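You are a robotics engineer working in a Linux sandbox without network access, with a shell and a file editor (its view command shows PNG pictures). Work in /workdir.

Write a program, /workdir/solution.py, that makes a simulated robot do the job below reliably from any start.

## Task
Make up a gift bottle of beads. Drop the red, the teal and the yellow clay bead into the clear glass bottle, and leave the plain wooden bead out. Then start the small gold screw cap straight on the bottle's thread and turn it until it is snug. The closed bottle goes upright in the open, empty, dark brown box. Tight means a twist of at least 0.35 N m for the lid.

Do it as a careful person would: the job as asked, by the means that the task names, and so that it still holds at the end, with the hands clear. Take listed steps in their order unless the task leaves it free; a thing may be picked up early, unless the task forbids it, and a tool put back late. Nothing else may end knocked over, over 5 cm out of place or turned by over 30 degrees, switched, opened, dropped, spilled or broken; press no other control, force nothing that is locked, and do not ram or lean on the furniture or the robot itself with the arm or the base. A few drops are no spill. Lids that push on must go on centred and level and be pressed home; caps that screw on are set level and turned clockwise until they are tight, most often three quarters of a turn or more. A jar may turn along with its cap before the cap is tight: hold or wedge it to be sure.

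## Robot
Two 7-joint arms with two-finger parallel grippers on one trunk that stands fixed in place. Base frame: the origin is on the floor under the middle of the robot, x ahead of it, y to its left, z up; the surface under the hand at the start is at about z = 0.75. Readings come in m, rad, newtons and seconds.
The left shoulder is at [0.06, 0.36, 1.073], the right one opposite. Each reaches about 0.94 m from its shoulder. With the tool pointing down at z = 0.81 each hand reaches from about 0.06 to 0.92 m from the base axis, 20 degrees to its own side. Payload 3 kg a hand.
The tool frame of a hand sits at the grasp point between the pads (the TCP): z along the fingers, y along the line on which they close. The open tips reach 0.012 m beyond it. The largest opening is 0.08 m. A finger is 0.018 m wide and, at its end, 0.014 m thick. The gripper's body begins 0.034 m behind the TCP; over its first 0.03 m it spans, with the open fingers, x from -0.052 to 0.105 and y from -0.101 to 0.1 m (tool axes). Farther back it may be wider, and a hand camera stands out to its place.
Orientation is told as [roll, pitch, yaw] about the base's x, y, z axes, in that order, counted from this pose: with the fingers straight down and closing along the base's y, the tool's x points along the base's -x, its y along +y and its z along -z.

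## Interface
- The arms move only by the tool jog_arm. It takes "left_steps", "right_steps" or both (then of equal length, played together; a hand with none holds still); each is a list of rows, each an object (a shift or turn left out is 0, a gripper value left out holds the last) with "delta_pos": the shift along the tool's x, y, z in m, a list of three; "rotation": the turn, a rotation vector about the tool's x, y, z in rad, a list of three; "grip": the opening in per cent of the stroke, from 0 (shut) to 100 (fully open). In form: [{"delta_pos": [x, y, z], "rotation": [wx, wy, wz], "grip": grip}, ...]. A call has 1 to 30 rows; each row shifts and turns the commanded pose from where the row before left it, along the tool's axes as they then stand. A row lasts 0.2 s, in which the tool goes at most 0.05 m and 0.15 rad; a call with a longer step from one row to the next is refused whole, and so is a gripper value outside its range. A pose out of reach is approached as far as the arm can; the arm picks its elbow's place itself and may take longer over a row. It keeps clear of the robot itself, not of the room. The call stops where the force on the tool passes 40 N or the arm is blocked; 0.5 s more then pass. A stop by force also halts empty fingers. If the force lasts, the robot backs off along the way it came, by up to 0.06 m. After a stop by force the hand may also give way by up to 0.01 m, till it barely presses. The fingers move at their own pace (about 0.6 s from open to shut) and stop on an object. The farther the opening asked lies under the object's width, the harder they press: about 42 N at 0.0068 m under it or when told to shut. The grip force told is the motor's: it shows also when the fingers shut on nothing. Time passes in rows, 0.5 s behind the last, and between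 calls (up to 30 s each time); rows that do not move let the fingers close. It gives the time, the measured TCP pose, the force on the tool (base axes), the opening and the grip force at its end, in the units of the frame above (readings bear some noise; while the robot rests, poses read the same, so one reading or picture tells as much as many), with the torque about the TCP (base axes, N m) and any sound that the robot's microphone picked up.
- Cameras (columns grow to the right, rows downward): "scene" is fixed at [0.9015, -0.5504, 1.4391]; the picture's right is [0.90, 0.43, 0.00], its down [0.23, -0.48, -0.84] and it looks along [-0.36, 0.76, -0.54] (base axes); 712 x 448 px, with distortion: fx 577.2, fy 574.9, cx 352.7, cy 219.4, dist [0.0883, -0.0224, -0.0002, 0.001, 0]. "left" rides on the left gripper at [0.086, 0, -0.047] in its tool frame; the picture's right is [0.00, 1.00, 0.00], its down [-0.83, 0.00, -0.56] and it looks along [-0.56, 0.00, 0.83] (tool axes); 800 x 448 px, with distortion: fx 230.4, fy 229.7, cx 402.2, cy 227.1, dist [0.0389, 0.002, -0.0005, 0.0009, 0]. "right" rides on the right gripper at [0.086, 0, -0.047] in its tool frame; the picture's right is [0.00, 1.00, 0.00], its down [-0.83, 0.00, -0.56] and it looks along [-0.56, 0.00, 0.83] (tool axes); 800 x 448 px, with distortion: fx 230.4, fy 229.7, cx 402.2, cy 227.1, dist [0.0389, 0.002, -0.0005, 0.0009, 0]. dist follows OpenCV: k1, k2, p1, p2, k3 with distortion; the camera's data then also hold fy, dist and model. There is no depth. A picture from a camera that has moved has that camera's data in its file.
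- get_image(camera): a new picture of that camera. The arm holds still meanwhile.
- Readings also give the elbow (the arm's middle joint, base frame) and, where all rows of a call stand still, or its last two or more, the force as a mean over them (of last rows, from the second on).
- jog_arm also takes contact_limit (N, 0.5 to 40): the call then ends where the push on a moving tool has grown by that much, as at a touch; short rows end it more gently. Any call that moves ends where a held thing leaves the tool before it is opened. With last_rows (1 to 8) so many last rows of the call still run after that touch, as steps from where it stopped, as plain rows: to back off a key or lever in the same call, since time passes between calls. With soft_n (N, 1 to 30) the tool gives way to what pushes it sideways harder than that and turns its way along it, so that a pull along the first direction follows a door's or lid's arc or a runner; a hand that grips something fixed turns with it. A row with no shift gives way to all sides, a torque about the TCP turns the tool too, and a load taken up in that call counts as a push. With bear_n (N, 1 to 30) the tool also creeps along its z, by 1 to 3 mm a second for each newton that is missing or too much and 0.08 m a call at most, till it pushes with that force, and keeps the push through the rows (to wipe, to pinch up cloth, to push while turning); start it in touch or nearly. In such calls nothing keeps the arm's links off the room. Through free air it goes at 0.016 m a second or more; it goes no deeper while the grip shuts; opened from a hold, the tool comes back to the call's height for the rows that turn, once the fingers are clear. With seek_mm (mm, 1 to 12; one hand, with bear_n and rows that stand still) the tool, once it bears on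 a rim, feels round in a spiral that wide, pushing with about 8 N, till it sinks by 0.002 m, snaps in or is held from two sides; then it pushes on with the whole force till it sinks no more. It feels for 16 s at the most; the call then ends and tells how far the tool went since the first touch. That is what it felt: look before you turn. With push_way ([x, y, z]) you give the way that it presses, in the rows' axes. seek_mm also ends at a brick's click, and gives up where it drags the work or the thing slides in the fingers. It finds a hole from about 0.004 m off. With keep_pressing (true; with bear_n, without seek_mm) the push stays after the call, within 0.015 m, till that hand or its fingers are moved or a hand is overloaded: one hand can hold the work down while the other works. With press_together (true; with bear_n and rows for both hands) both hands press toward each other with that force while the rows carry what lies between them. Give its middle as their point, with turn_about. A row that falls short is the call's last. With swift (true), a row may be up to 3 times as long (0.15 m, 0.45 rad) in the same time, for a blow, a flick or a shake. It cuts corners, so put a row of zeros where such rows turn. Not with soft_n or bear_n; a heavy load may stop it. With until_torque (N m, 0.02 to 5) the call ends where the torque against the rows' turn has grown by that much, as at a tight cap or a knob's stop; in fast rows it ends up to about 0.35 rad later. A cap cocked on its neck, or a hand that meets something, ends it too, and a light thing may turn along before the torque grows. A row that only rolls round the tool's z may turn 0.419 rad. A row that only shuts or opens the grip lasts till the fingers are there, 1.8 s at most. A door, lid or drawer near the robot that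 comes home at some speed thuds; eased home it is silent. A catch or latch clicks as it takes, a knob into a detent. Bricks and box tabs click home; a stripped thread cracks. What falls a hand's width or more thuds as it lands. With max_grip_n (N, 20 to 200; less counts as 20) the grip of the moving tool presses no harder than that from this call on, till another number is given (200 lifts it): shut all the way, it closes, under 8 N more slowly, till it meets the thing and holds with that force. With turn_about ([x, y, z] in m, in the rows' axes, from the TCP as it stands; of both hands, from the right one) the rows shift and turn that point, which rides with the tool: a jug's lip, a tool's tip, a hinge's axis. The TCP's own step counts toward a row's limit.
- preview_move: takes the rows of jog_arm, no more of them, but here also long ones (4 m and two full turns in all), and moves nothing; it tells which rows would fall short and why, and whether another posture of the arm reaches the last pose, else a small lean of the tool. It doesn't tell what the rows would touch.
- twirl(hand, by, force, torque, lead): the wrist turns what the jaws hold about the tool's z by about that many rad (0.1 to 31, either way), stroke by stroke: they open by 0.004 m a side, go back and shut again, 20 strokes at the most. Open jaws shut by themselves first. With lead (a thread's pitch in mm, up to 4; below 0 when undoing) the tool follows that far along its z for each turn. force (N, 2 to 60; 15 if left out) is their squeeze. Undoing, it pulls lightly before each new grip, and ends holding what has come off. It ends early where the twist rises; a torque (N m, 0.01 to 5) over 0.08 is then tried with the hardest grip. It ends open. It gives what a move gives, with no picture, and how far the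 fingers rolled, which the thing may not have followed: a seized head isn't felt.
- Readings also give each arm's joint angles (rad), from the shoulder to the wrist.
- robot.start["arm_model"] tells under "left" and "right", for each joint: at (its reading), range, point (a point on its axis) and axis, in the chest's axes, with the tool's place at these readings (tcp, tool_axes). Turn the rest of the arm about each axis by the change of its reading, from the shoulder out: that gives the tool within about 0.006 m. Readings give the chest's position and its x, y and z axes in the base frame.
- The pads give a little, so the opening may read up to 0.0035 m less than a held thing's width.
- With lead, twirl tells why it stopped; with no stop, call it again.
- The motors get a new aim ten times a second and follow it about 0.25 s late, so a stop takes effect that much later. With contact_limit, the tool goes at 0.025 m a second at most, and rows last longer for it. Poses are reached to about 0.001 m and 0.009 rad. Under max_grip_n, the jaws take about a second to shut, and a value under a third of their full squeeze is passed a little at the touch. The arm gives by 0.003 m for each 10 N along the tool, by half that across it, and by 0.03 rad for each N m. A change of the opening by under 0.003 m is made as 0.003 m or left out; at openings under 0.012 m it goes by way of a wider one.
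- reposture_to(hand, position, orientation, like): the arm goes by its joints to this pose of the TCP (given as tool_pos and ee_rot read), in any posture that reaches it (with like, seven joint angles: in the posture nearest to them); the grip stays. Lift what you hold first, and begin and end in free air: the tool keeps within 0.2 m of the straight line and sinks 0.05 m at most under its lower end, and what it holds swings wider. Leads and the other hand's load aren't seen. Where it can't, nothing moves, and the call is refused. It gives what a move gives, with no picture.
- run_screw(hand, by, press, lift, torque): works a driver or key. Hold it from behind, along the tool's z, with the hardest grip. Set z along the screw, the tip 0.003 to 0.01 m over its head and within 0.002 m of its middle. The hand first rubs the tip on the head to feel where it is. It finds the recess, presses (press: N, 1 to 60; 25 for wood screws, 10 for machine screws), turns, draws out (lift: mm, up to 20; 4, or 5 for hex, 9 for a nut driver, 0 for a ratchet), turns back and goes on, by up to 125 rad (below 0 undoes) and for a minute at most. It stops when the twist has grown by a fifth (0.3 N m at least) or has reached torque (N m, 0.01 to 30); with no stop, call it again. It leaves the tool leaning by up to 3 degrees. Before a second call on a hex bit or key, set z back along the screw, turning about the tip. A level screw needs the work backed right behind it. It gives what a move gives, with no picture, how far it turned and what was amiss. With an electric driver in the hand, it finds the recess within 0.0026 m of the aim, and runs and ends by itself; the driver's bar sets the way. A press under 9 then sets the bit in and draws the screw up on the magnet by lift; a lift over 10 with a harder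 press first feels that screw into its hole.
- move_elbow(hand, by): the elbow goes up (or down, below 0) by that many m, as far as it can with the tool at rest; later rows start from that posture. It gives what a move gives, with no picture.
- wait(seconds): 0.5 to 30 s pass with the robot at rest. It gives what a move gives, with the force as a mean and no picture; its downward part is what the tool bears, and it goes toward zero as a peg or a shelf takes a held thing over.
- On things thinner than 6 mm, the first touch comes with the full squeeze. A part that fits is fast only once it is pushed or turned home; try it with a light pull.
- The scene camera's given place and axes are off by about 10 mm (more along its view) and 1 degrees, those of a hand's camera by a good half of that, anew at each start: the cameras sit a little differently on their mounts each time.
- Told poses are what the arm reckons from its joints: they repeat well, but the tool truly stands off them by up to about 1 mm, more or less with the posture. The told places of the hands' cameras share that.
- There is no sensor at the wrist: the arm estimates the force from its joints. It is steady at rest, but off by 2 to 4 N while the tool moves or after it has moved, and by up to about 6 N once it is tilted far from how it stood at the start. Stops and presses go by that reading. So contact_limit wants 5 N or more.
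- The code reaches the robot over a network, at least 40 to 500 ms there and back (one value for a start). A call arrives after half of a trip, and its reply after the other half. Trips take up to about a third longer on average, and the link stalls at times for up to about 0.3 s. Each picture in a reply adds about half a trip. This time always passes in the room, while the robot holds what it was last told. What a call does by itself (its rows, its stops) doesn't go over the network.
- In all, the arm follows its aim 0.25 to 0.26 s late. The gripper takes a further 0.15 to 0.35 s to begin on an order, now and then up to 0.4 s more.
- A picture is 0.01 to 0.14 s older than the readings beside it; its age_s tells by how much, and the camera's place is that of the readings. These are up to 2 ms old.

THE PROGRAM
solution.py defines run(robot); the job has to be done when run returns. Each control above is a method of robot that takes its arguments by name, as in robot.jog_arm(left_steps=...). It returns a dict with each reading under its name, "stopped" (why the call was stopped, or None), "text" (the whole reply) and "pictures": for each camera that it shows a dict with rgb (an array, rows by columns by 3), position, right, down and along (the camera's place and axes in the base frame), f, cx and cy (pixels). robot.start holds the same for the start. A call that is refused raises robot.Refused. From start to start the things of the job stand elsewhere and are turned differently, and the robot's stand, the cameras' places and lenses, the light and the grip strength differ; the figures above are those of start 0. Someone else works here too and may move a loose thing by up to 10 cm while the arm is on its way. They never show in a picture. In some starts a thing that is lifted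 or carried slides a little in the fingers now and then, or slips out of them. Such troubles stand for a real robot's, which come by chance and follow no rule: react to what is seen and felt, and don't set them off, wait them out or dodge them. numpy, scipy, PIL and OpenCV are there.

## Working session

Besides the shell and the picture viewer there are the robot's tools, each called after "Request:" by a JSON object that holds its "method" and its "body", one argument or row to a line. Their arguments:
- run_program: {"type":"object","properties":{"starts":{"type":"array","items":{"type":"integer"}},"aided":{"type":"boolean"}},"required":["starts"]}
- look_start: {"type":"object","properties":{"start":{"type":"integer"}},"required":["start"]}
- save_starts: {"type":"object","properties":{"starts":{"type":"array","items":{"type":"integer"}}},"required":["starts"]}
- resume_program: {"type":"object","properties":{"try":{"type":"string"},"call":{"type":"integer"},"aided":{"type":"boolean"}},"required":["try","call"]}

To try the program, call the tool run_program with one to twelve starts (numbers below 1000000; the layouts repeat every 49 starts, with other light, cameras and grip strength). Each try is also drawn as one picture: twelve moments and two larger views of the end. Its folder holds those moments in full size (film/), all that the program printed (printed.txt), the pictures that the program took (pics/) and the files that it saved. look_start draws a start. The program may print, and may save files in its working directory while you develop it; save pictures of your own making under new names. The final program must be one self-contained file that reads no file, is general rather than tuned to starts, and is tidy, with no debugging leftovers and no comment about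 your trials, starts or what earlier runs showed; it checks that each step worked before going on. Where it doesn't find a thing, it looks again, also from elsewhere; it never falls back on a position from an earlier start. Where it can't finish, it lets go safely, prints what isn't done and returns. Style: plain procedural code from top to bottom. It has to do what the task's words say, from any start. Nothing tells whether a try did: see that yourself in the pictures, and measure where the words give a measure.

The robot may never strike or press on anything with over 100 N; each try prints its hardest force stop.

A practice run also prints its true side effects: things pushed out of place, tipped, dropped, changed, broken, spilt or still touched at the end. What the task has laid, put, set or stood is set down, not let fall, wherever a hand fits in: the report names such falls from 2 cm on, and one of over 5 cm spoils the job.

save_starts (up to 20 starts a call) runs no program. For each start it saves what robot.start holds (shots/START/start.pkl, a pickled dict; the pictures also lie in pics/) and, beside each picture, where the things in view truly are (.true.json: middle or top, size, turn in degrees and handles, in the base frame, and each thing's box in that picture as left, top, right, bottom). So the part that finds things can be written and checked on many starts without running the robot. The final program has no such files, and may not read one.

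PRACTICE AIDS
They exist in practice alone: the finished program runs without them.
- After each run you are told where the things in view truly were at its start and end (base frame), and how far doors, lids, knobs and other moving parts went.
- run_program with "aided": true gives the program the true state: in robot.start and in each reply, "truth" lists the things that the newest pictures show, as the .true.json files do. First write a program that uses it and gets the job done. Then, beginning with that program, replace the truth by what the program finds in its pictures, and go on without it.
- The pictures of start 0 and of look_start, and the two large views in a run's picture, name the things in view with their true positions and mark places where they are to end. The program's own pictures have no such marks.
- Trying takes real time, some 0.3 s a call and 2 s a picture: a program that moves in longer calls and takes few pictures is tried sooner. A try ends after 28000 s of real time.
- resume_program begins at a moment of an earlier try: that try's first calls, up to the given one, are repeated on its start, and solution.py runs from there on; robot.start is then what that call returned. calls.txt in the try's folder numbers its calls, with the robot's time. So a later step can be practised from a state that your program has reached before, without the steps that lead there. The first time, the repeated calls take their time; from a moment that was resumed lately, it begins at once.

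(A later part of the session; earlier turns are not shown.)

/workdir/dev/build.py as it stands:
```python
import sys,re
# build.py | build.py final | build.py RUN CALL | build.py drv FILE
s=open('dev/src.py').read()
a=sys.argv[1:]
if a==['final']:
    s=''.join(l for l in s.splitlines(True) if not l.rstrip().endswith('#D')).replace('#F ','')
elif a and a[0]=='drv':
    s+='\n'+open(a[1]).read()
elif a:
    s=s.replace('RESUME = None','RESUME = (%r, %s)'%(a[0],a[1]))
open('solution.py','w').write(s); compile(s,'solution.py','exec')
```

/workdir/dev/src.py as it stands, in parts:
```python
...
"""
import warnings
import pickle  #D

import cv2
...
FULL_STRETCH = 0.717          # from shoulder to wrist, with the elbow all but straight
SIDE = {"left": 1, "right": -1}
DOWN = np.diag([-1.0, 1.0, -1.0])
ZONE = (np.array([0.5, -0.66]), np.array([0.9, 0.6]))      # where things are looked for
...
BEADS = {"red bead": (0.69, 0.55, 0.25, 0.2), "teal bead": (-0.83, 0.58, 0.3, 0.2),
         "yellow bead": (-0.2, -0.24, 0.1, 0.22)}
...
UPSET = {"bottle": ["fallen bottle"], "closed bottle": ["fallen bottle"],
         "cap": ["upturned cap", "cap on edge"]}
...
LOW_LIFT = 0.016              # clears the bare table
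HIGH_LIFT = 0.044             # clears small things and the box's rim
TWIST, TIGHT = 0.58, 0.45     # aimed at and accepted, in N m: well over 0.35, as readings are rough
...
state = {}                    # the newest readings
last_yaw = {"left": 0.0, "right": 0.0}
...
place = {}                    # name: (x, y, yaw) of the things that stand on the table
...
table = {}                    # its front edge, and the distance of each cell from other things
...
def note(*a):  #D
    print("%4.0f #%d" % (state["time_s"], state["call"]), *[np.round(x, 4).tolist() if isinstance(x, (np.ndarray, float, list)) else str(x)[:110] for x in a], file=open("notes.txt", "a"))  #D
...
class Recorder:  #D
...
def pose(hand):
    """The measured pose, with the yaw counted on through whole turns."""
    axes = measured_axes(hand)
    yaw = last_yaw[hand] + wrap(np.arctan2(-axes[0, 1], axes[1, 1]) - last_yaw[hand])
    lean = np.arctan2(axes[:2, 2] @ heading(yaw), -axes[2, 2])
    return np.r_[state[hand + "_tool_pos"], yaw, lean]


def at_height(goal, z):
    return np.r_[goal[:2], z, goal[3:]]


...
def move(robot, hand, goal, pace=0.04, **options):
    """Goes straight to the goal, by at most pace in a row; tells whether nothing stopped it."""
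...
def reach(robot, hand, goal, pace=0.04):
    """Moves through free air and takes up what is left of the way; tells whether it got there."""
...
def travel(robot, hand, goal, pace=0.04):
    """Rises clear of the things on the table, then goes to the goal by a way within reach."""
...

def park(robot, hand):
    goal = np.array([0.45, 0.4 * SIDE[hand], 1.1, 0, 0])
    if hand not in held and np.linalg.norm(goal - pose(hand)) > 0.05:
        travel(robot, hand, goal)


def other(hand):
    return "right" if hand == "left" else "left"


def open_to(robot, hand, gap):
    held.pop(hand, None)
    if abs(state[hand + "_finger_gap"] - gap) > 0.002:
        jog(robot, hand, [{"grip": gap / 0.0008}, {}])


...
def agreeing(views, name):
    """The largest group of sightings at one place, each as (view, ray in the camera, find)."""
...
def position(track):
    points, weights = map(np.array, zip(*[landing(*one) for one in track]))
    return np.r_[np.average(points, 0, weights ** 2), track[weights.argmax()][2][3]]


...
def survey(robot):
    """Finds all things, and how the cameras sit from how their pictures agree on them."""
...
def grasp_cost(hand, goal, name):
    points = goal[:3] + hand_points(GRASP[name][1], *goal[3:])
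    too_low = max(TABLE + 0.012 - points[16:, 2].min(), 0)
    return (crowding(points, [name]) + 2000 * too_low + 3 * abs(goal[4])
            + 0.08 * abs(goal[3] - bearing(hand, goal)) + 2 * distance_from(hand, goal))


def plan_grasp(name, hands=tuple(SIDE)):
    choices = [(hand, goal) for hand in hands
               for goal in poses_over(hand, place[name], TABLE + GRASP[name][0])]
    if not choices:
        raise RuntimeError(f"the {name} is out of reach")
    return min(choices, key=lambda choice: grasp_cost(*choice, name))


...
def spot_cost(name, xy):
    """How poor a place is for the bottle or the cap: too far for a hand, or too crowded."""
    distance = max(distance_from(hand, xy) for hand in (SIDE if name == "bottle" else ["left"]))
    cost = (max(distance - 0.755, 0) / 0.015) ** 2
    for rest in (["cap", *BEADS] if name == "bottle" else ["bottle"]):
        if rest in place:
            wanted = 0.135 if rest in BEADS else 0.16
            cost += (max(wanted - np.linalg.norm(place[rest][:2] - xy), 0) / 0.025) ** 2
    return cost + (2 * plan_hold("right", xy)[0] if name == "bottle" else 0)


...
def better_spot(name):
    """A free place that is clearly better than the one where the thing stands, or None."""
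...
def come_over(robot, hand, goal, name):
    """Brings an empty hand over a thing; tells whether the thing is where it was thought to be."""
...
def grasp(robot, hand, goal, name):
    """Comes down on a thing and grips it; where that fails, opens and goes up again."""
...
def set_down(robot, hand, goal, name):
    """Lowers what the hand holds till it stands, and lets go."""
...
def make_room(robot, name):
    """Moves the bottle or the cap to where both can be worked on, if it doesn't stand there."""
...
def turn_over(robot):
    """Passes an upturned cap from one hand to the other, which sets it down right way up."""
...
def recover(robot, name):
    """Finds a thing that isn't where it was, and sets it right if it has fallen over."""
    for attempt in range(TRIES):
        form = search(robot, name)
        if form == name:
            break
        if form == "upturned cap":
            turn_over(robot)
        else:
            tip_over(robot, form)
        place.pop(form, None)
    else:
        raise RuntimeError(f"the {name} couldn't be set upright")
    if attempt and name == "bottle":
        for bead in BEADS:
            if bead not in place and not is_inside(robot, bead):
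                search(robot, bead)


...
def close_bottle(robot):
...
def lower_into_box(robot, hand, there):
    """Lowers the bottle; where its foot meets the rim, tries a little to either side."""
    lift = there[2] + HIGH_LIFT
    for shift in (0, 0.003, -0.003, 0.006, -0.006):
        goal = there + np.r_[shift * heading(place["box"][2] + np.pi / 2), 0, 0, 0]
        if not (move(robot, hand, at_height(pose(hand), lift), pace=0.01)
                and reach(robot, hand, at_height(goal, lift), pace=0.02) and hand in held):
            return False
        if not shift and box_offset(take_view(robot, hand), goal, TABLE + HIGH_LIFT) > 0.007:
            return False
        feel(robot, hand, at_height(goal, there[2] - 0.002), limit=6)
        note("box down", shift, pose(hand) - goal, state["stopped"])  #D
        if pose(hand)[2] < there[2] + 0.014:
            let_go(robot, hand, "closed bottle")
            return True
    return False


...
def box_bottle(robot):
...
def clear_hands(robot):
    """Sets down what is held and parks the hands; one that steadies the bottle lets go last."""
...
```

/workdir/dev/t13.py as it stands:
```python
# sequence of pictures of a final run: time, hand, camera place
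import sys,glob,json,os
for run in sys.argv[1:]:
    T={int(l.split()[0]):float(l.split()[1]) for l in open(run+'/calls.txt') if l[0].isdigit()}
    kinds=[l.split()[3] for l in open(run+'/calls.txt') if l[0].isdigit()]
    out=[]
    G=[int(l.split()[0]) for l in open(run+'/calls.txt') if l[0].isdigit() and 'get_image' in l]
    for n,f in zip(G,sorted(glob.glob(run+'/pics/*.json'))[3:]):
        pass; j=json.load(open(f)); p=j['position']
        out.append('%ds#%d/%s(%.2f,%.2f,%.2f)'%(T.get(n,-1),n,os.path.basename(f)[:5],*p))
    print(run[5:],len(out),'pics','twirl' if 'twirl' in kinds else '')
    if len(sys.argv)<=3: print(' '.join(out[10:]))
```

```bash
cd /workdir; python - <<'E'
s=open('dev/src.py').read()
def rep(a,b):
    global s
    assert s.count(a)==1,a
    s=s.replace(a,b)
rep('import warnings\n','import warnings\nfrom contextlib import suppress\n')
rep('''SIDE = {"left": 1, "right": -1}
''','''PARKED = [0, -0.5, 0, 2.5, 0, 1.15, 0]                     # joint angles, with the elbow on top
SIDE = {"left": 1, "right": -1}
''')
rep('''def park(robot, hand):
    goal = np.array([0.45, 0.4 * SIDE[hand], 1.1, 0, 0])
    if hand not in held and np.linalg.norm(goal - pose(hand)) > 0.05:
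        travel(robot, hand, goal)
''','''def park(robot, hand):
    """Takes an empty hand aside; a shoulder that has crept round loses reach and is set right."""
    goal = np.array([0.45, 0.4 * SIDE[hand], 1.1, 0, 0])
    if hand in held:
        return
    if np.linalg.norm(goal - pose(hand)) > 0.05:
        travel(robot, hand, goal)
    if abs(state[hand + "_joint angles"][0]) > 0.35 and pose(hand)[2] > 1.05:
        before = state[hand + "_joint angles"], state["time_s"]  #D
        with suppress(robot.Refused):
            state.update(robot.reposture_to(hand=hand, position=goal[:3].tolist(),
                                            orientation=[0, 0, 0], like=PARKED))
            last_yaw[hand] = 0.0
        note("REPOSTURE", hand, *before, state[hand + "_joint angles"], pose(hand), state["stopped"])  #D
''')
rep('''(["cap", *BEADS] if name == "bottle" else ["bottle"]):''','''(["cap", *UPSET["cap"], *BEADS] if name == "bottle" else ["bottle"]):''')
rep('''        if form == "upturned cap":
            turn_over(robot)
''','''        if name == "cap" and "bottle" in place:
            make_room(robot, "bottle")
        if form == "upturned cap":
            turn_over(robot)
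''')
rep('''        if pose(hand)[2] < there[2] + 0.014:
''','''        if pose(hand)[2] < there[2] + 0.025:      # one that has slid in the fingers stands sooner
''')
rep('HIGH_LIFT = 0.044 ','HIGH_LIFT = 0.047 ')
open('dev/src.py','w').write(s)
open('dev/d14.py','w').write('''
_map = map_table
def map_table(views):
    for b in BEADS: place.pop(b, None)
    t = agreeing(views, "upturned cap"); print("upturned", position(t), place)
    place["cap"] = position(t); _map(views)
def run(robot):
    warnings.filterwarnings("ignore", "All-NaN slice")
    robot = Recorder(robot); state.update(robot.start); state["call"] = 0
    park(robot, "left")
    _agree = agreeing
    globals()["agreeing"] = lambda views, name: _agree(views, "bottle" if name in ("cap", *BEADS) else name)
    survey(robot)
    globals()["agreeing"] = _agree
    try:
        recover(robot, "cap"); close_bottle(robot); box_bottle(robot); print("done")
    except RuntimeError as e: print(e)
    pickle.dump(robot.replies, open("replies.pkl", "wb"))
    clear_hands(robot)
''')
E
python dev/build.py drv dev/d14.py
```

```text
(no output)
```

Request:
{"method": "resume_program", "body": {
  "try": "076_start731",
  "call": 452,
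  "aided": true
}}

```text
start 731: the program crashed; ended at 939 s after 39 calls; force stops 0; side effects: none; picture: runs/081_start731/film.png
truly, at the start (base frame, m): clay bead middle [0.583, -0.109, 0.758], turned 126.0 degrees; gift bottle middle [0.725, -0.22, 0.814], turned -83.0 degrees; clay bead middle [0.617, -0.289, 0.758], turned 135.0 degrees; clay bead middle [0.527, -0.106, 0.758], turned -168.0 degrees; kraft gift box inside top [0.647, 0.2, 0.752], turned 3.0 degrees; wood bead middle [0.59, -0.33, 0.758], turned 0.0 degrees; lid middle [0.67, 0.05, 0.758], turned 0.0 degrees; kraft gift box middle [0.647, 0.2, 0.765], turned 3.0 degrees; gift tag middle [0.83, -0.395, 0.751], turned -90.0 degrees
truly, at the end (base frame, m): clay bead middle [0.661, -0.089, 0.762], turned -168.0 degrees; gift bottle middle [0.65, -0.099, 0.814], turned -87.0 degrees; clay bead middle [0.64, -0.086, 0.764], turned -7.0 degrees; clay bead middle [0.637, -0.105, 0.764], turned 17.0 degrees; kraft gift box inside top [0.647, 0.2, 0.752], turned 3.0 degrees; badge back middle [0.82, -0.16, 0.753], turned -90.0 degrees; badge front middle [0.82, -0.08, 0.754], turned -90.0 degrees; badge back middle [0.88, -0.16, 0.753], turned -90.0 degrees; badge front middle [0.88, -0.08, 0.754], turned -90.0 degrees; lid middle [0.671, 0.06, 0.758], turned -6.0 degrees; plain card middle [0.85, -0.27, 0.75], turned -90.0 degrees; wood bead middle [0.59, -0.33, 0.758], turned 0.0 degrees; badge back middle [0.94, -0.16, 0.753], turned -90.0 degrees; badge front middle [0.94, -0.08, 0.754], turned -90.0 degrees; wooden rosette middle [0.91, 0.04, 0.754], turned -90.0 degrees; gift tag middle [0.83, -0.395, 0.751], turned -90.0 degrees
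truly, parts that move: glue gun trigger slides from 0 (shut) to 14 (open) mm: -0 at the start, -0 to -0 on the way, -0 at the end
Traceback (most recent call last):
  File "solution.py", line 1367, in run
    survey(robot)
    ~~~~~~^^^^^^^
  File "solution.py", line 612, in survey
    map_table(views)
    ~~~~~~~~~^^^^^^^
  File "solution.py", line 1359, in map_table
    t = agreeing(views, "upturned cap"); print("upturned", position(t), place)
                                                           ~~~~~~~~^^^
  File "solution.py", line 551, in position
    points, weights = map(np.array, zip(*[landing(*one) for one in track]))
    ^^^^^^^^^^^^^^^
ValueError: not enough values to unpack (expected 2, got 0)
```

```bash
cd /workdir; cut -c1-230 $(ls -d runs/08*_start731 | tail -1)/notes.txt
```

```text
 889 #4 REPOSTURE left [1.381, -1.342, -0.995, 2.395, -0.986, 1.765, 0.759] 885.5 [-0.04, -0.503, -0.058, 2.498, -0.028, 1.147, -0.08] [0.4501, 0.4, 1.0995, -0.002, -0.0] None
 938 #39 survey {'bott': 7, 'cap': 7, 'box': 7, 'red ': 7, 'teal': 7, 'yell': 7} [2.8, -1.8, -10.5, 1.8, 4.7, -3.4, -1.5, -0.4, 0.9, -3.7, 0.1, -3.0] rms 0.30
```

```bash
cd /workdir; cat > dev/d14.py <<'E'
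_map = map_table
def map_table(views):
    for b in BEADS: place.pop(b, None)
    _map(views)
def run(robot):
    warnings.filterwarnings("ignore", "All-NaN slice")
    robot = Recorder(robot); state.update(robot.start); state["call"] = 0
    park(robot, "left")
    _agree = agreeing
    globals()["agreeing"] = lambda views, name: _agree(views, "bottle" if name in BEADS else name)
    survey(robot)
    globals()["agreeing"] = _agree
    try:
        place["upturned cap"] = place.pop("cap"); turn_over(robot)
        cap = place.pop("cap"); print("cap at", cap)
        hand, goal = plan_grasp("bottle"); come_over(robot, hand, goal, "bottle"); goal[:2] = place["bottle"][:2]
        way = goal[:2] - cap[:2]; there = np.r_[cap[:2] + 0.062 * way / np.linalg.norm(way), goal[2:]]
        grasp(robot, hand, goal, "bottle"); move(robot, hand, at_height(goal, goal[2] + 0.016), pace=0.01)
        reach(robot, hand, at_height(there, goal[2] + 0.016), pace=0.015); place["bottle"][:2] = pose(hand)[:2]
        set_down(robot, hand, there, "bottle"); note("STAGED", place["bottle"])
        recover(robot, "cap"); print("done", place)
    except RuntimeError as e: print(e)
    pickle.dump(robot.replies, open("replies.pkl", "wb"))
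E
python dev/build.py drv dev/d14.py
```

```text
(no output)
```

Request:
{"method": "resume_program", "body": {
  "try": "076_start731",
  "call": 452,
  "aided": true
}}

```text
start 731: the program ran to its end; ended at 1128 s after 128 calls; force stops 0; side effects: none; picture: runs/082_start731/film.png
truly, at the start (base frame, m): clay bead middle [0.583, -0.109, 0.758], turned 126.0 degrees; gift bottle middle [0.725, -0.22, 0.814], turned -83.0 degrees; clay bead middle [0.617, -0.289, 0.758], turned 135.0 degrees; clay bead middle [0.527, -0.106, 0.758], turned -168.0 degrees; kraft gift box inside top [0.647, 0.2, 0.752], turned 3.0 degrees; wood bead middle [0.59, -0.33, 0.758], turned 0.0 degrees; lid middle [0.67, 0.05, 0.758], turned 0.0 degrees; kraft gift box middle [0.647, 0.2, 0.765], turned 3.0 degrees; gift tag middle [0.83, -0.395, 0.751], turned -90.0 degrees
truly, at the end (base frame, m): clay bead middle [0.672, 0.015, 0.762], turned -168.0 degrees; gift bottle middle [0.662, 0.005, 0.814], turned -86.0 degrees; clay bead middle [0.651, 0.017, 0.764], turned -6.0 degrees; clay bead middle [0.649, -0.002, 0.764], turned 17.0 degrees; kraft gift box inside top [0.647, 0.2, 0.752], turned 3.0 degrees; badge back middle [0.82, -0.16, 0.753], turned -90.0 degrees; badge front middle [0.82, -0.08, 0.754], turned -90.0 degrees; badge back middle [0.88, -0.16, 0.753], turned -90.0 degrees; badge front middle [0.88, -0.08, 0.754], turned -90.0 degrees; lid middle [0.696, 0.073, 0.758], turned -57.0 degrees; plain card middle [0.85, -0.27, 0.75], turned -90.0 degrees; wood bead middle [0.59, -0.33, 0.758], turned 0.0 degrees; badge back middle [0.94, -0.16, 0.753], turned -90.0 degrees; badge front middle [0.94, -0.08, 0.754], turned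 -90.0 degrees; wooden rosette middle [0.91, 0.04, 0.754], turned -90.0 degrees; gift tag middle [0.83, -0.395, 0.751], turned -90.0 degrees
truly, parts that move: glue gun trigger slides from 0 (shut) to 14 (open) mm: -0 at the start, -0 to -0 on the way, -0 at the end
cap at [0.6683 0.0654 0.    ]
done {'bottle': array([0.6612, 0.0041, 0.    ]), 'box': array([0.64679912, 0.19905326, 0.04      ]), 'cap': array([0.69494122, 0.07207152, 0.        ])}
```

```bash
cd /workdir; cut -c1-200 $(ls -d runs/08*_start731 | tail -1)/notes.txt
```

```text
 888 #2 REPOSTURE left [1.381, -1.344, -0.998, 2.4, -0.99, 1.756, 0.764] 884.1 [-0.021, -0.506, -0.072, 2.499, -0.044, 1.145, -0.065] [0.4498, 0.4004, 1.1003, 0.0, 0.002] None
 938 #39 survey {'bott': 7, 'cap': 9, 'box': 8, 'red ': 7, 'teal': 7, 'yell': 7} [2.1, -2.0, -10.4, 2.3, 5.0, -3.3, -1.3, -1.1, 1.5, -5.5, -1.3, -3.5] rms 0.34
 938 #39 edge 0.508
 983 #47 grasp upturned cap left [0.6699, 0.0597, 0.7655, -0.2613, 0.0] gap 0.0387 F 28.0
1015 #63 facing [0.6481, -0.0001, 1.0203] [0.6477, -0.075, 1.0203] [-0.024, 0.541, 0.358, 1.866, 1.66, 1.244, 0.721] [0.03, 0.473, 0.134, 1.941, 1.644, 1.422, -0.859]
1021 #65 handed [0.6481, -0.0001, 1.0203] [0.6475, -0.0151, 1.0202] 0.0384 [1.0, -0.4, -1.2] None
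1042 #75 STOP right stopped in row 5 (right hand): the held thing left the tool; the commanded pose is now the measured one
1042 #75 LOST cap [0.6683, 0.0654, 0.9301, 0.214, -0.005]
1049 #80 see bottle [0.6497, -0.099, 0.0] s 0.50 d 0.6 err [-0.3, -0.0]
1055 #82 grasp bottle right [0.6497, -0.099, 0.872, 0.4158, 0.0] gap 0.0336 F 27.3
1061 #85 set down [0.6613, 0.0038, 0.872, 0.4158, 0.0] [0.6616, 0.0045, 0.8723, 0.415, 0.0] stopped in row 4 (right hand): the force on the tool changed by as much as was asked; the commanded pose now
1070 #90 STAGED [0.6612, 0.0041, 0.0]
1127 #128 found cap [0.6949, 0.0721, 0.0] [6, 0, 0] err [-1.1, -0.9]
```

```bash
cd /workdir; python dev/build.py; python - <<'E'
import solution as S, numpy as np
S.table.update(room=np.ones((300,700)),edge=0.508)
S.state.update({"time_s":0,"call":0})
for form in ("upturned cap","cap on edge"):
  for cap in ((0.72,-0.09),(0.60,-0.07),(0.65,-0.04),(0.66,-0.16),(0.70,0.08)):
    S.place.clear(); S.place.update({"bottle":np.array([0.652,-0.1,0]),"box":np.array([0.647,0.2,0.05]),form:np.r_[cap,0]})
    h,g=S.plan_grasp(form); c0=S.grasp_cost(h,g,form)
    xy=S.better_spot("bottle")
    if xy is not None: S.place["bottle"][:2]=xy
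    h,g=S.plan_grasp(form); print(form,cap,'cost %.1f'%c0,'->',None if xy is None else xy.round(3),'cost %.1f'%S.grasp_cost(h,g,form),S.better_spot("bottle"))
E
rm -f notes.txt; python dev/build.py final; awk 'length>100' solution.py | wc -l; grep -c "note(\|pickle\|truth" solution.py; cp solution.py dev/final_083.py; cp dev/src.py dev/src_083.py; diff dev/final_076.py solution.py
```

```text
upturned cap (0.72, -0.09) cost 16.4 -> [0.668 0.08 ] cost 1.4 None
upturned cap (0.6, -0.07) cost 21.4 -> [0.653 0.095] cost 1.2 None
upturned cap (0.65, -0.04) cost 21.4 -> [ 0.578 -0.175] cost 1.5 None
upturned cap (0.66, -0.16) cost 21.3 -> [0.668 0.02 ] cost 1.3 None
upturned cap (0.7, 0.08) cost 1.4 -> None cost 1.4 None
cap on edge (0.72, -0.09) cost 16.4 -> [0.668 0.08 ] cost 1.4 None
cap on edge (0.6, -0.07) cost 21.4 -> [0.668 0.095] cost 1.2 None
cap on edge (0.65, -0.04) cost 21.4 -> [ 0.578 -0.175] cost 1.5 None
cap on edge (0.66, -0.16) cost 21.3 -> [0.668 0.02 ] cost 1.3 None
cap on edge (0.7, 0.08) cost 1.4 -> None cost 1.4 None
0
0
6a7
> from contextlib import suppress
15a17
> PARKED = [0, -0.5, 0, 2.5, 0, 1.15, 0]                     # joint angles, with the elbow on top
50c52
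< HIGH_LIFT = 0.044             # clears small things and the box's rim
---
> HIGH_LIFT = 0.047             # clears small things and the box's rim
153a156
>     """Takes an empty hand aside; a shoulder that has crept round loses reach and is set right."""
155c158,160
<     if hand not in held and np.linalg.norm(goal - pose(hand)) > 0.05:
---
>     if hand in held:
>         return
>     if np.linalg.norm(goal - pose(hand)) > 0.05:
156a162,166
>     if abs(state[hand + "_joint angles"][0]) > 0.35 and pose(hand)[2] > 1.05:
>         with suppress(robot.Refused):
>             state.update(robot.reposture_to(hand=hand, position=goal[:3].tolist(),
>                                             orientation=[0, 0, 0], like=PARKED))
>             last_yaw[hand] = 0.0
697c707
<     for rest in (["cap", *BEADS] if name == "bottle" else ["bottle"]):
---
>     for rest in (["cap", *UPSET["cap"], *BEADS] if name == "bottle" else ["bottle"]):
942a953,954
>         if name == "cap" and "bottle" in place:
>             make_room(robot, "bottle")
1197c1209
<         if pose(hand)[2] < there[2] + 0.014:
---
>         if pose(hand)[2] < there[2] + 0.025:      # one that has slid in the fingers stands sooner
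```

Request:
{"method": "run_program", "body": {
  "starts": [735,736,737,738,739,740,741,742,743,744,745,746]
}}

```text
start 735: the program ran to its end; ended at 388 s after 215 calls; force stops 0; side effects: none; picture: runs/083_start735/film.png
truly, at the start (base frame, m): clay bead middle [0.732, 0.126, 0.758], turned -141.0 degrees; gift bottle middle [0.837, 0.016, 0.814], turned 98.0 degrees; clay bead middle [0.616, -0.017, 0.758], turned -131.0 degrees; clay bead middle [0.659, -0.024, 0.758], turned -32.0 degrees; kraft gift box inside top [0.619, 0.176, 0.752], turned 91.0 degrees; kraft gift box middle [0.619, 0.176, 0.765], turned 91.0 degrees; wood bead middle [0.59, -0.33, 0.758], turned 0.0 degrees
truly, at the end (base frame, m): clay bead middle [0.633, 0.177, 0.764], turned -76.0 degrees; gift bottle middle [0.62, 0.177, 0.816], turned 98.0 degrees; clay bead middle [0.613, 0.189, 0.766], turned 129.0 degrees; clay bead middle [0.607, 0.166, 0.766], turned 83.0 degrees; kraft gift box inside top [0.619, 0.176, 0.752], turned 91.0 degrees; lid middle [0.62, 0.177, 0.875], turned 81.0 degrees; wood bead middle [0.59, -0.33, 0.758], turned 0.0 degrees; kraft gift box middle [0.619, 0.176, 0.765], turned 91.0 degrees
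truly, parts that move: glue gun trigger slides from 0 (shut) to 14 (open) mm: -0 at the start, -0 to -0 on the way, -0 at the end; glue gun base power switch turns from -7 (shut) to 7 (open) degrees: -7 at the start, -7 to -7 on the way, -7 at the end
done

start 736: the program ran to its end; ended at 456 s after 243 calls; force stops 0; side effects: none; picture: runs/083_start736/film.png
truly, at the start (base frame, m): clay bead middle [0.553, 0.1, 0.758], turned 76.0 degrees; gift bottle middle [0.68, 0.023, 0.814], turned -16.0 degrees; clay bead middle [0.764, -0.168, 0.758], turned 128.0 degrees; clay bead middle [0.766, -0.403, 0.758], turned -2.0 degrees; kraft gift box inside top [0.633, 0.401, 0.752], turned 98.0 degrees; wood bead middle [0.59, -0.28, 0.758], turned 0.0 degrees; lid middle [0.67, 0.1, 0.758], turned 0.0 degrees; kraft gift box middle [0.633, 0.401, 0.765], turned 98.0 degrees; wooden plaque middle [0.815, 0.215, 0.756], turned -90.0 degrees
truly, at the end (base frame, m): clay bead middle [0.645, 0.4, 0.764], turned 112.0 degrees; gift bottle middle [0.634, 0.399, 0.816], turned -19.0 degrees; clay bead middle [0.628, 0.383, 0.764], turned 123.0 degrees; clay bead middle [0.629, 0.413, 0.764], turned 14.0 degrees; kraft gift box inside top [0.633, 0.401, 0.752], turned 98.0 degrees; lid middle [0.634, 0.399, 0.875], turned 127.0 degrees; kraft gift box middle [0.633, 0.401, 0.765], turned 98.0 degrees; wood bead middle [0.59, -0.28, 0.758], turned 0.0 degrees
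truly, parts that move: roller embosser folder turns from 0 (shut) to 110 (open) degrees: -0 at the start, -0 to -0 on the way, -0 at the end; roller embosser plate slides from 0 (shut) to 250 (open) mm: 0 at the start, 0 to 0 on the way, 0 at the end; roller embosser roller bearing slides from 0 (shut) to 5 (open) mm: -0 at the start, -0 to -0 on the way, -0 at the end; roller embosser roller turns from 0 (shut) to 360 (open) degrees: -0 at the start, -0 to -0 on the way, -0 at the end; resin lamp start button slides from 0 (shut) to 2 (open) mm: -0 at the start, -0 to -0 on the way, -0 at the end
done

start 737: the program ran to its end; ended at 432 s after 222 calls; force stops 0; side effects: none; picture: runs/083_start737/film.png
truly, at the start (base frame, m): clay bead middle [0.615, 0.094, 0.758], turned 103.0 degrees; gift bottle middle [0.667, -0.119, 0.814], turned 89.0 degrees; clay bead middle [0.612, -0.326, 0.758], turned -175.0 degrees; clay bead middle [0.778, -0.078, 0.758], turned 99.0 degrees; kraft gift box inside top [0.71, 0.248, 0.752], turned -62.0 degrees; kraft gift box middle [0.71, 0.248, 0.765], turned -62.0 degrees
truly, at the end (base frame, m): clay bead middle [0.696, 0.239, 0.764], turned 124.0 degrees; gift bottle middle [0.712, 0.248, 0.816], turned 95.0 degrees; clay bead middle [0.714, 0.248, 0.764], turned 87.0 degrees; clay bead middle [0.696, 0.243, 0.78], turned 102.0 degrees; kraft gift box inside top [0.71, 0.248, 0.752], turned -61.0 degrees; lid middle [0.712, 0.248, 0.875], turned 170.0 degrees; wood bead middle [0.64, -0.38, 0.758], turned 0.0 degrees
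truly, parts that move: resin lamp start button slides from 0 (shut) to 2 (open) mm: -0 at the start, -0 to -0 on the way, -0 at the end
done

start 738: the program ran to its end; ended at 372 s after 223 calls; force stops 0; side effects: none; picture: runs/083_start738/film.png
truly, at the start (base frame, m): clay bead middle [0.604, -0.156, 0.758], turned -33.0 degrees; gift bottle middle [0.624, -0.056, 0.814], turned -56.0 degrees; clay bead middle [0.565, -0.164, 0.758], turned 167.0 degrees; clay bead middle [0.68, -0.149, 0.758], turned 39.0 degrees; kraft gift box inside top [0.617, 0.254, 0.752], turned 121.0 degrees; wood bead middle [0.59, -0.33, 0.758], turned 0.0 degrees; kraft gift box middle [0.617, 0.254, 0.765], turned 121.0 degrees
truly, at the end (base frame, m): clay bead middle [0.599, 0.255, 0.764], turned -88.0 degrees; gift bottle middle [0.617, 0.255, 0.816], turned -57.0 degrees; clay bead middle [0.624, 0.272, 0.764], turned -131.0 degrees; clay bead middle [0.612, 0.238, 0.764], turned 178.0 degrees; kraft gift box inside top [0.617, 0.254, 0.752], turned 121.0 degrees; lid middle [0.617, 0.255, 0.875], turned -110.0 degrees; wood bead middle [0.59, -0.33, 0.758], turned 0.0 degrees; kraft gift box middle [0.617, 0.254, 0.765], turned 121.0 degrees
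truly, parts that move: glue gun trigger slides from 0 (shut) to 14 (open) mm: -0 at the start, -0 to -0 on the way, -0 at the end
done

start 739: the program ran to its end; ended at 353 s after 221 calls; force stops 0; side effects: none; picture: runs/083_start739/film.png
truly, at the start (base frame, m): clay bead middle [0.617, 0.144, 0.758], turned 79.0 degrees; gift bottle middle [0.77, -0.153, 0.814], turned -154.0 degrees; clay bead middle [0.822, -0.328, 0.758], turned 127.0 degrees; clay bead middle [0.725, -0.288, 0.758], turned 80.0 degrees; kraft gift box inside top [0.649, 0.369, 0.752], turned 155.0 degrees; wood bead middle [0.64, -0.33, 0.758], turned 0.0 degrees; lid middle [0.72, 0.05, 0.758], turned 0.0 degrees
truly, at the end (base frame, m): clay bead middle [0.662, 0.358, 0.766], turned 48.0 degrees; gift bottle middle [0.649, 0.37, 0.816], turned -155.0 degrees; clay bead middle [0.638, 0.357, 0.766], turned -66.0 degrees; clay bead middle [0.649, 0.377, 0.764], turned -154.0 degrees; kraft gift box inside top [0.649, 0.369, 0.752], turned 155.0 degrees; lid middle [0.649, 0.37, 0.875], turned 93.0 degrees; kraft gift box middle [0.649, 0.369, 0.765], turned 155.0 degrees; wood bead middle [0.64, -0.33, 0.758], turned 0.0 degrees
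truly, parts that move: roller embosser plate slides from 0 (shut) to 250 (open) mm: 0 at the start, 0 to 0 on the way, 0 at the end; roller embosser folder turns from 0 (shut) to 110 (open) degrees: -0 at the start, -0 to -0 on the way, -0 at the end
done

start 740: the program ran to its end; ended at 442 s after 216 calls; force stops 0; side effects: none; picture: runs/083_start740/film.png
truly, at the start (base frame, m): clay bead middle [0.79, 0.079, 0.758], turned 58.0 degrees; gift bottle middle [0.598, -0.095, 0.814], turned 85.0 degrees; clay bead middle [0.758, -0.192, 0.758], turned 157.0 degrees; clay bead middle [0.776, -0.331, 0.758], turned 26.0 degrees; kraft gift box inside top [0.584, 0.334, 0.752], turned -113.0 degrees; wood bead middle [0.59, -0.33, 0.758], turned 0.0 degrees; lid middle [0.67, 0.05, 0.758], turned 0.0 degrees; kraft gift box middle [0.584, 0.334, 0.765], turned -113.0 degrees
truly, at the end (base frame, m): clay bead middle [0.594, 0.318, 0.766], turned -83.0 degrees; gift bottle middle [0.584, 0.333, 0.816], turned 86.0 degrees; clay bead middle [0.6, 0.338, 0.766], turned 31.0 degrees; clay bead middle [0.568, 0.339, 0.766], turned 178.0 degrees; kraft gift box inside top [0.584, 0.334, 0.752], turned -113.0 degrees; lid middle [0.584, 0.333, 0.875], turned 158.0 degrees; kraft gift box middle [0.584, 0.334, 0.765], turned -113.0 degrees; wood bead middle [0.59, -0.33, 0.758], turned 0.0 degrees
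truly, parts that move: glue gun trigger slides from 0 (shut) to 14 (open) mm: -0 at the start, -0 to -0 on the way, -0 at the end; glue gun base power switch turns from -7 (shut) to 7 (open) degrees: -7 at the start, -7 to -7 on the way, -7 at the end; roller embosser plate slides from 0 (shut) to 250 (open) mm: 0 at the start, 0 to 0 on the way, 0 at the end; roller embosser folder turns from 0 (shut) to 110 (open) degrees: -0 at the start, -0 to -0 on the way, -0 at the end
done

start 741: the program ran to its end; ended at 383 s after 235 calls; force stops 0; side effects: none; picture: runs/083_start741/film.png
truly, at the start (base frame, m): clay bead middle [0.768, -0.217, 0.758], turned -122.0 degrees; gift bottle middle [0.724, -0.303, 0.814], turned -79.0 degrees; clay bead middle [0.598, -0.103, 0.758], turned -10.0 degrees; clay bead middle [0.581, -0.335, 0.758], turned -74.0 degrees; kraft gift box inside top [0.777, 0.347, 0.752], turned 78.0 degrees; wood bead middle [0.64, -0.38, 0.758], turned 0.0 degrees; lid middle [0.72, 0.0, 0.758], turned 0.0 degrees
truly, at the end (base frame, m): clay bead middle [0.782, 0.35, 0.764], turned -138.0 degrees; gift bottle middle [0.777, 0.346, 0.816], turned -96.0 degrees; clay bead middle [0.792, 0.333, 0.766], turned 22.0 degrees; clay bead middle [0.761, 0.349, 0.764], turned 129.0 degrees; kraft gift box inside top [0.777, 0.347, 0.752], turned 78.0 degrees; wood bead middle [0.64, -0.38, 0.758], turned 0.0 degrees; lid middle [0.777, 0.346, 0.875], turned -68.0 degrees
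truly, parts that move: resin lamp start button slides from 0 (shut) to 2 (open) mm: -0 at the start, -0 to -0 on the way, -0 at the end
done

start 742: the program ran to its end; ended at 342 s after 205 calls; force stops 0; side effects: none; picture: runs/083_start742/film.png
truly, at the start (base frame, m): clay bead middle [0.548, 0.049, 0.758], turned 50.0 degrees; gift bottle middle [0.695, -0.152, 0.814], turned -13.0 degrees; clay bead middle [0.689, -0.252, 0.758], turned 34.0 degrees; clay bead middle [0.703, -0.372, 0.758], turned -94.0 degrees; kraft gift box inside top [0.552, 0.354, 0.752], turned 107.0 degrees; wood bead middle [0.59, -0.33, 0.758], turned 0.0 degrees; lid middle [0.67, 0.05, 0.758], turned 0.0 degrees; wooden plaque middle [0.815, 0.165, 0.756], turned -90.0 degrees; separated paint bottle middle [0.895, 0.2, 0.8], turned -90.0 degrees; kraft gift box middle [0.552, 0.354, 0.765], turned 107.0 degrees; separated paint bottle middle [0.94, 0.25, 0.8], turned -90.0 degrees
truly, at the end (base frame, m): clay bead middle [0.548, 0.354, 0.764], turned 72.0 degrees; gift bottle middle [0.554, 0.354, 0.816], turned -10.0 degrees; clay bead middle [0.563, 0.368, 0.766], turned 61.0 degrees; clay bead middle [0.548, 0.335, 0.766], turned -17.0 degrees; kraft gift box inside top [0.552, 0.354, 0.752], turned 107.0 degrees; lid middle [0.554, 0.354, 0.875], turned 145.0 degrees; kraft gift box middle [0.552, 0.354, 0.765], turned 107.0 degrees; wood bead middle [0.59, -0.33, 0.758], turned 0.0 degrees
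truly, parts that move: glue gun trigger slides from 0 (shut) to 14 (open) mm: -0 at the start, -0 to -0 on the way, -0 at the end; roller embosser folder turns from 0 (shut) to 110 (open) degrees: -0 at the start, -0 to -0 on the way, -0 at the end; roller embosser plate slides from 0 (shut) to 250 (open) mm: 0 at the start, 0 to 0 on the way, 0 at the end
done

start 743: the program ran to its end; ended at 345 s after 221 calls; force stops 0; side effects: none; picture: runs/083_start743/film.png
truly, at the start (base frame, m): clay bead middle [0.633, 0.149, 0.758], turned 132.0 degrees; gift bottle middle [0.574, -0.143, 0.814], turned -133.0 degrees; clay bead middle [0.708, -0.295, 0.758], turned -95.0 degrees; clay bead middle [0.57, -0.217, 0.758], turned -83.0 degrees; kraft gift box inside top [0.8, 0.063, 0.752], turned -84.0 degrees; wood bead middle [0.59, -0.28, 0.758], turned 0.0 degrees; lid middle [0.67, 0.1, 0.758], turned 0.0 degrees
truly, at the end (base frame, m): clay bead middle [0.796, 0.08, 0.764], turned -109.0 degrees; gift bottle middle [0.802, 0.063, 0.816], turned -134.0 degrees; clay bead middle [0.79, 0.053, 0.764], turned 135.0 degrees; clay bead middle [0.818, 0.055, 0.764], turned 50.0 degrees; kraft gift box inside top [0.8, 0.063, 0.752], turned -84.0 degrees; wood bead middle [0.59, -0.28, 0.758], turned 0.0 degrees
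truly, parts that move: roller embosser plate slides from 0 (shut) to 250 (open) mm: 0 at the start, 0 to 0 on the way, 0 at the end; roller embosser folder turns from 0 (shut) to 110 (open) degrees: -0 at the start, -0 to -0 on the way, -0 at the end; glue gun base power switch turns from -7 (shut) to 7 (open) degrees: -7 at the start, -7 to -7 on the way, -7 at the end
done

start 744: the program ran to its end; ended at 354 s after 223 calls; force stops 0; side effects: none; picture: runs/083_start744/film.png
truly, at the start (base frame, m): clay bead middle [0.541, -0.032, 0.758], turned 75.0 degrees; gift bottle middle [0.744, 0.022, 0.814], turned 77.0 degrees; clay bead middle [0.749, -0.045, 0.758], turned -98.0 degrees; clay bead middle [0.718, -0.405, 0.758], turned 120.0 degrees; kraft gift box inside top [0.585, 0.28, 0.752], turned -87.0 degrees; kraft gift box middle [0.585, 0.28, 0.765], turned -87.0 degrees; lid middle [0.67, 0.05, 0.758], turned 0.0 degrees; wooden plaque middle [0.815, 0.165, 0.756], turned -90.0 degrees; separated paint bottle middle [0.895, 0.2, 0.8], turned -90.0 degrees; wood bead middle [0.59, -0.33, 0.758], turned 0.0 degrees; separated paint bottle middle [0.94, 0.25, 0.8], turned -90.0 degrees; filled resin mould middle [0.82, 0.42, 0.758], turned -90.0 degrees
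truly, at the end (base frame, m): clay bead middle [0.58, 0.264, 0.764], turned 83.0 degrees; gift bottle middle [0.586, 0.279, 0.816], turned 77.0 degrees; clay bead middle [0.602, 0.271, 0.766], turned 109.0 degrees; clay bead middle [0.576, 0.286, 0.766], turned 14.0 degrees; kraft gift box inside top [0.585, 0.28, 0.752], turned -87.0 degrees; lid middle [0.586, 0.279, 0.875], turned 76.0 degrees; wood bead middle [0.59, -0.33, 0.758], turned 0.0 degrees; kraft gift box middle [0.585, 0.28, 0.765], turned -87.0 degrees
truly, parts that move: glue gun trigger slides from 0 (shut) to 14 (open) mm: -0 at the start, -0 to -0 on the way, -0 at the end; glue gun base power switch turns from -7 (shut) to 7 (open) degrees: -7 at the start, -7 to -7 on the way, -7 at the end; roller embosser folder turns from 0 (shut) to 110 (open) degrees: -0 at the start, -0 to -0 on the way, -0 at the end; roller embosser plate slides from 0 (shut) to 250 (open) mm: 0 at the start, 0 to 0 on the way, 0 at the end; roller embosser roller bearing slides from 0 (shut) to 5 (open) mm: -0 at the start, -0 to -0 on the way, -0 at the end; roller embosser roller turns from 0 (shut) to 360 (open) degrees: -0 at the start, -0 to -0 on the way, -0 at the end
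done

start 745: the program ran to its end; ended at 355 s after 222 calls; force stops 0; side effects: none; picture: runs/083_start745/film.png
truly, at the start (base frame, m): clay bead middle [0.636, -0.136, 0.758], turned -31.0 degrees; gift bottle middle [0.555, 0.047, 0.814], turned -47.0 degrees; clay bead middle [0.806, -0.162, 0.758], turned 0.0 degrees; clay bead middle [0.561, -0.373, 0.758], turned 24.0 degrees; kraft gift box inside top [0.681, 0.447, 0.752], turned 30.0 degrees; wood bead middle [0.59, -0.28, 0.758], turned 0.0 degrees; lid middle [0.67, 0.1, 0.758], turned 0.0 degrees
truly, at the end (base frame, m): clay bead middle [0.678, 0.466, 0.764], turned -144.0 degrees; gift bottle middle [0.681, 0.447, 0.816], turned -47.0 degrees; clay bead middle [0.698, 0.443, 0.766], turned 163.0 degrees; clay bead middle [0.677, 0.444, 0.764], turned -64.0 degrees; kraft gift box inside top [0.681, 0.447, 0.752], turned 30.0 degrees; lid middle [0.681, 0.447, 0.875], turned 90.0 degrees; wood bead middle [0.59, -0.28, 0.758], turned 0.0 degrees; kraft gift box middle [0.681, 0.447, 0.765], turned 30.0 degrees
truly, parts that move: glue gun trigger slides from 0 (shut) to 14 (open) mm: -0 at the start, -0 to -0 on the way, -0 at the end; roller embosser folder turns from 0 (shut) to 110 (open) degrees: -0 at the start, -0 to -0 on the way, -0 at the end; roller embosser plate slides from 0 (shut) to 250 (open) mm: 0 at the start, 0 to 0 on the way, 0 at the end; resin lamp start button slides from 0 (shut) to 2 (open) mm: -0 at the start, -0 to -0 on the way, -0 at the end
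done

start 746: the program ran to its end; ended at 368 s after 233 calls; force stops 0; side effects: none; picture: runs/083_start746/film.png
truly, at the start (base frame, m): clay bead middle [0.564, 0.231, 0.758], turned 27.0 degrees; gift bottle middle [0.593, -0.064, 0.814], turned -13.0 degrees; clay bead middle [0.537, -0.15, 0.758], turned 72.0 degrees; clay bead middle [0.609, -0.388, 0.758], turned -119.0 degrees; kraft gift box inside top [0.784, 0.344, 0.752], turned -44.0 degrees; kraft gift box middle [0.784, 0.344, 0.765], turned -44.0 degrees; wood bead middle [0.59, -0.28, 0.758], turned 0.0 degrees; lid middle [0.67, 0.1, 0.758], turned 0.0 degrees; wooden plaque middle [0.815, 0.215, 0.756], turned -90.0 degrees; separated paint bottle middle [0.895, 0.25, 0.8], turned -90.0 degrees; filled resin mould middle [0.82, 0.47, 0.758], turned -90.0 degrees
truly, at the end (base frame, m): clay bead middle [0.786, 0.33, 0.764], turned 50.0 degrees; gift bottle middle [0.784, 0.347, 0.816], turned -18.0 degrees; clay bead middle [0.768, 0.341, 0.766], turned -37.0 degrees; clay bead middle [0.771, 0.36, 0.766], turned 160.0 degrees; kraft gift box inside top [0.784, 0.344, 0.752], turned -44.0 degrees; wood bead middle [0.59, -0.28, 0.758], turned 0.0 degrees; lid middle [0.784, 0.347, 0.875], turned 125.0 degrees
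truly, parts that move: roller embosser folder turns from 0 (shut) to 110 (open) degrees: -0 at the start, -0 to -0 on the way, -0 at the end; roller embosser plate slides from 0 (shut) to 250 (open) mm: 0 at the start, 0 to 0 on the way, 0 at the end; resin lamp start button slides from 0 (shut) to 2 (open) mm: -0 at the start, -0 to -0 on the way, -0 at the end; paint shaker power switch turns from -7 (shut) to 7 (open) degrees: -7 at the start, -7 to -7 on the way, -7 at the end; resin lamp tray slides from 0 (shut) to 115 (open) mm: 0 at the start, 0 to 0 on the way, 0 at the end
done
```

```bash
cd /workdir; python dev/t13.py runs/083_start*
```

```text
083_start735 33 pics 
083_start736 33 pics 
083_start737 33 pics 
083_start738 35 pics 
083_start739 35 pics 
083_start740 31 pics 
083_start741 35 pics 
083_start742 33 pics 
083_start743 33 pics 
083_start744 33 pics 
083_start745 33 pics 
083_start746 33 pics 
```

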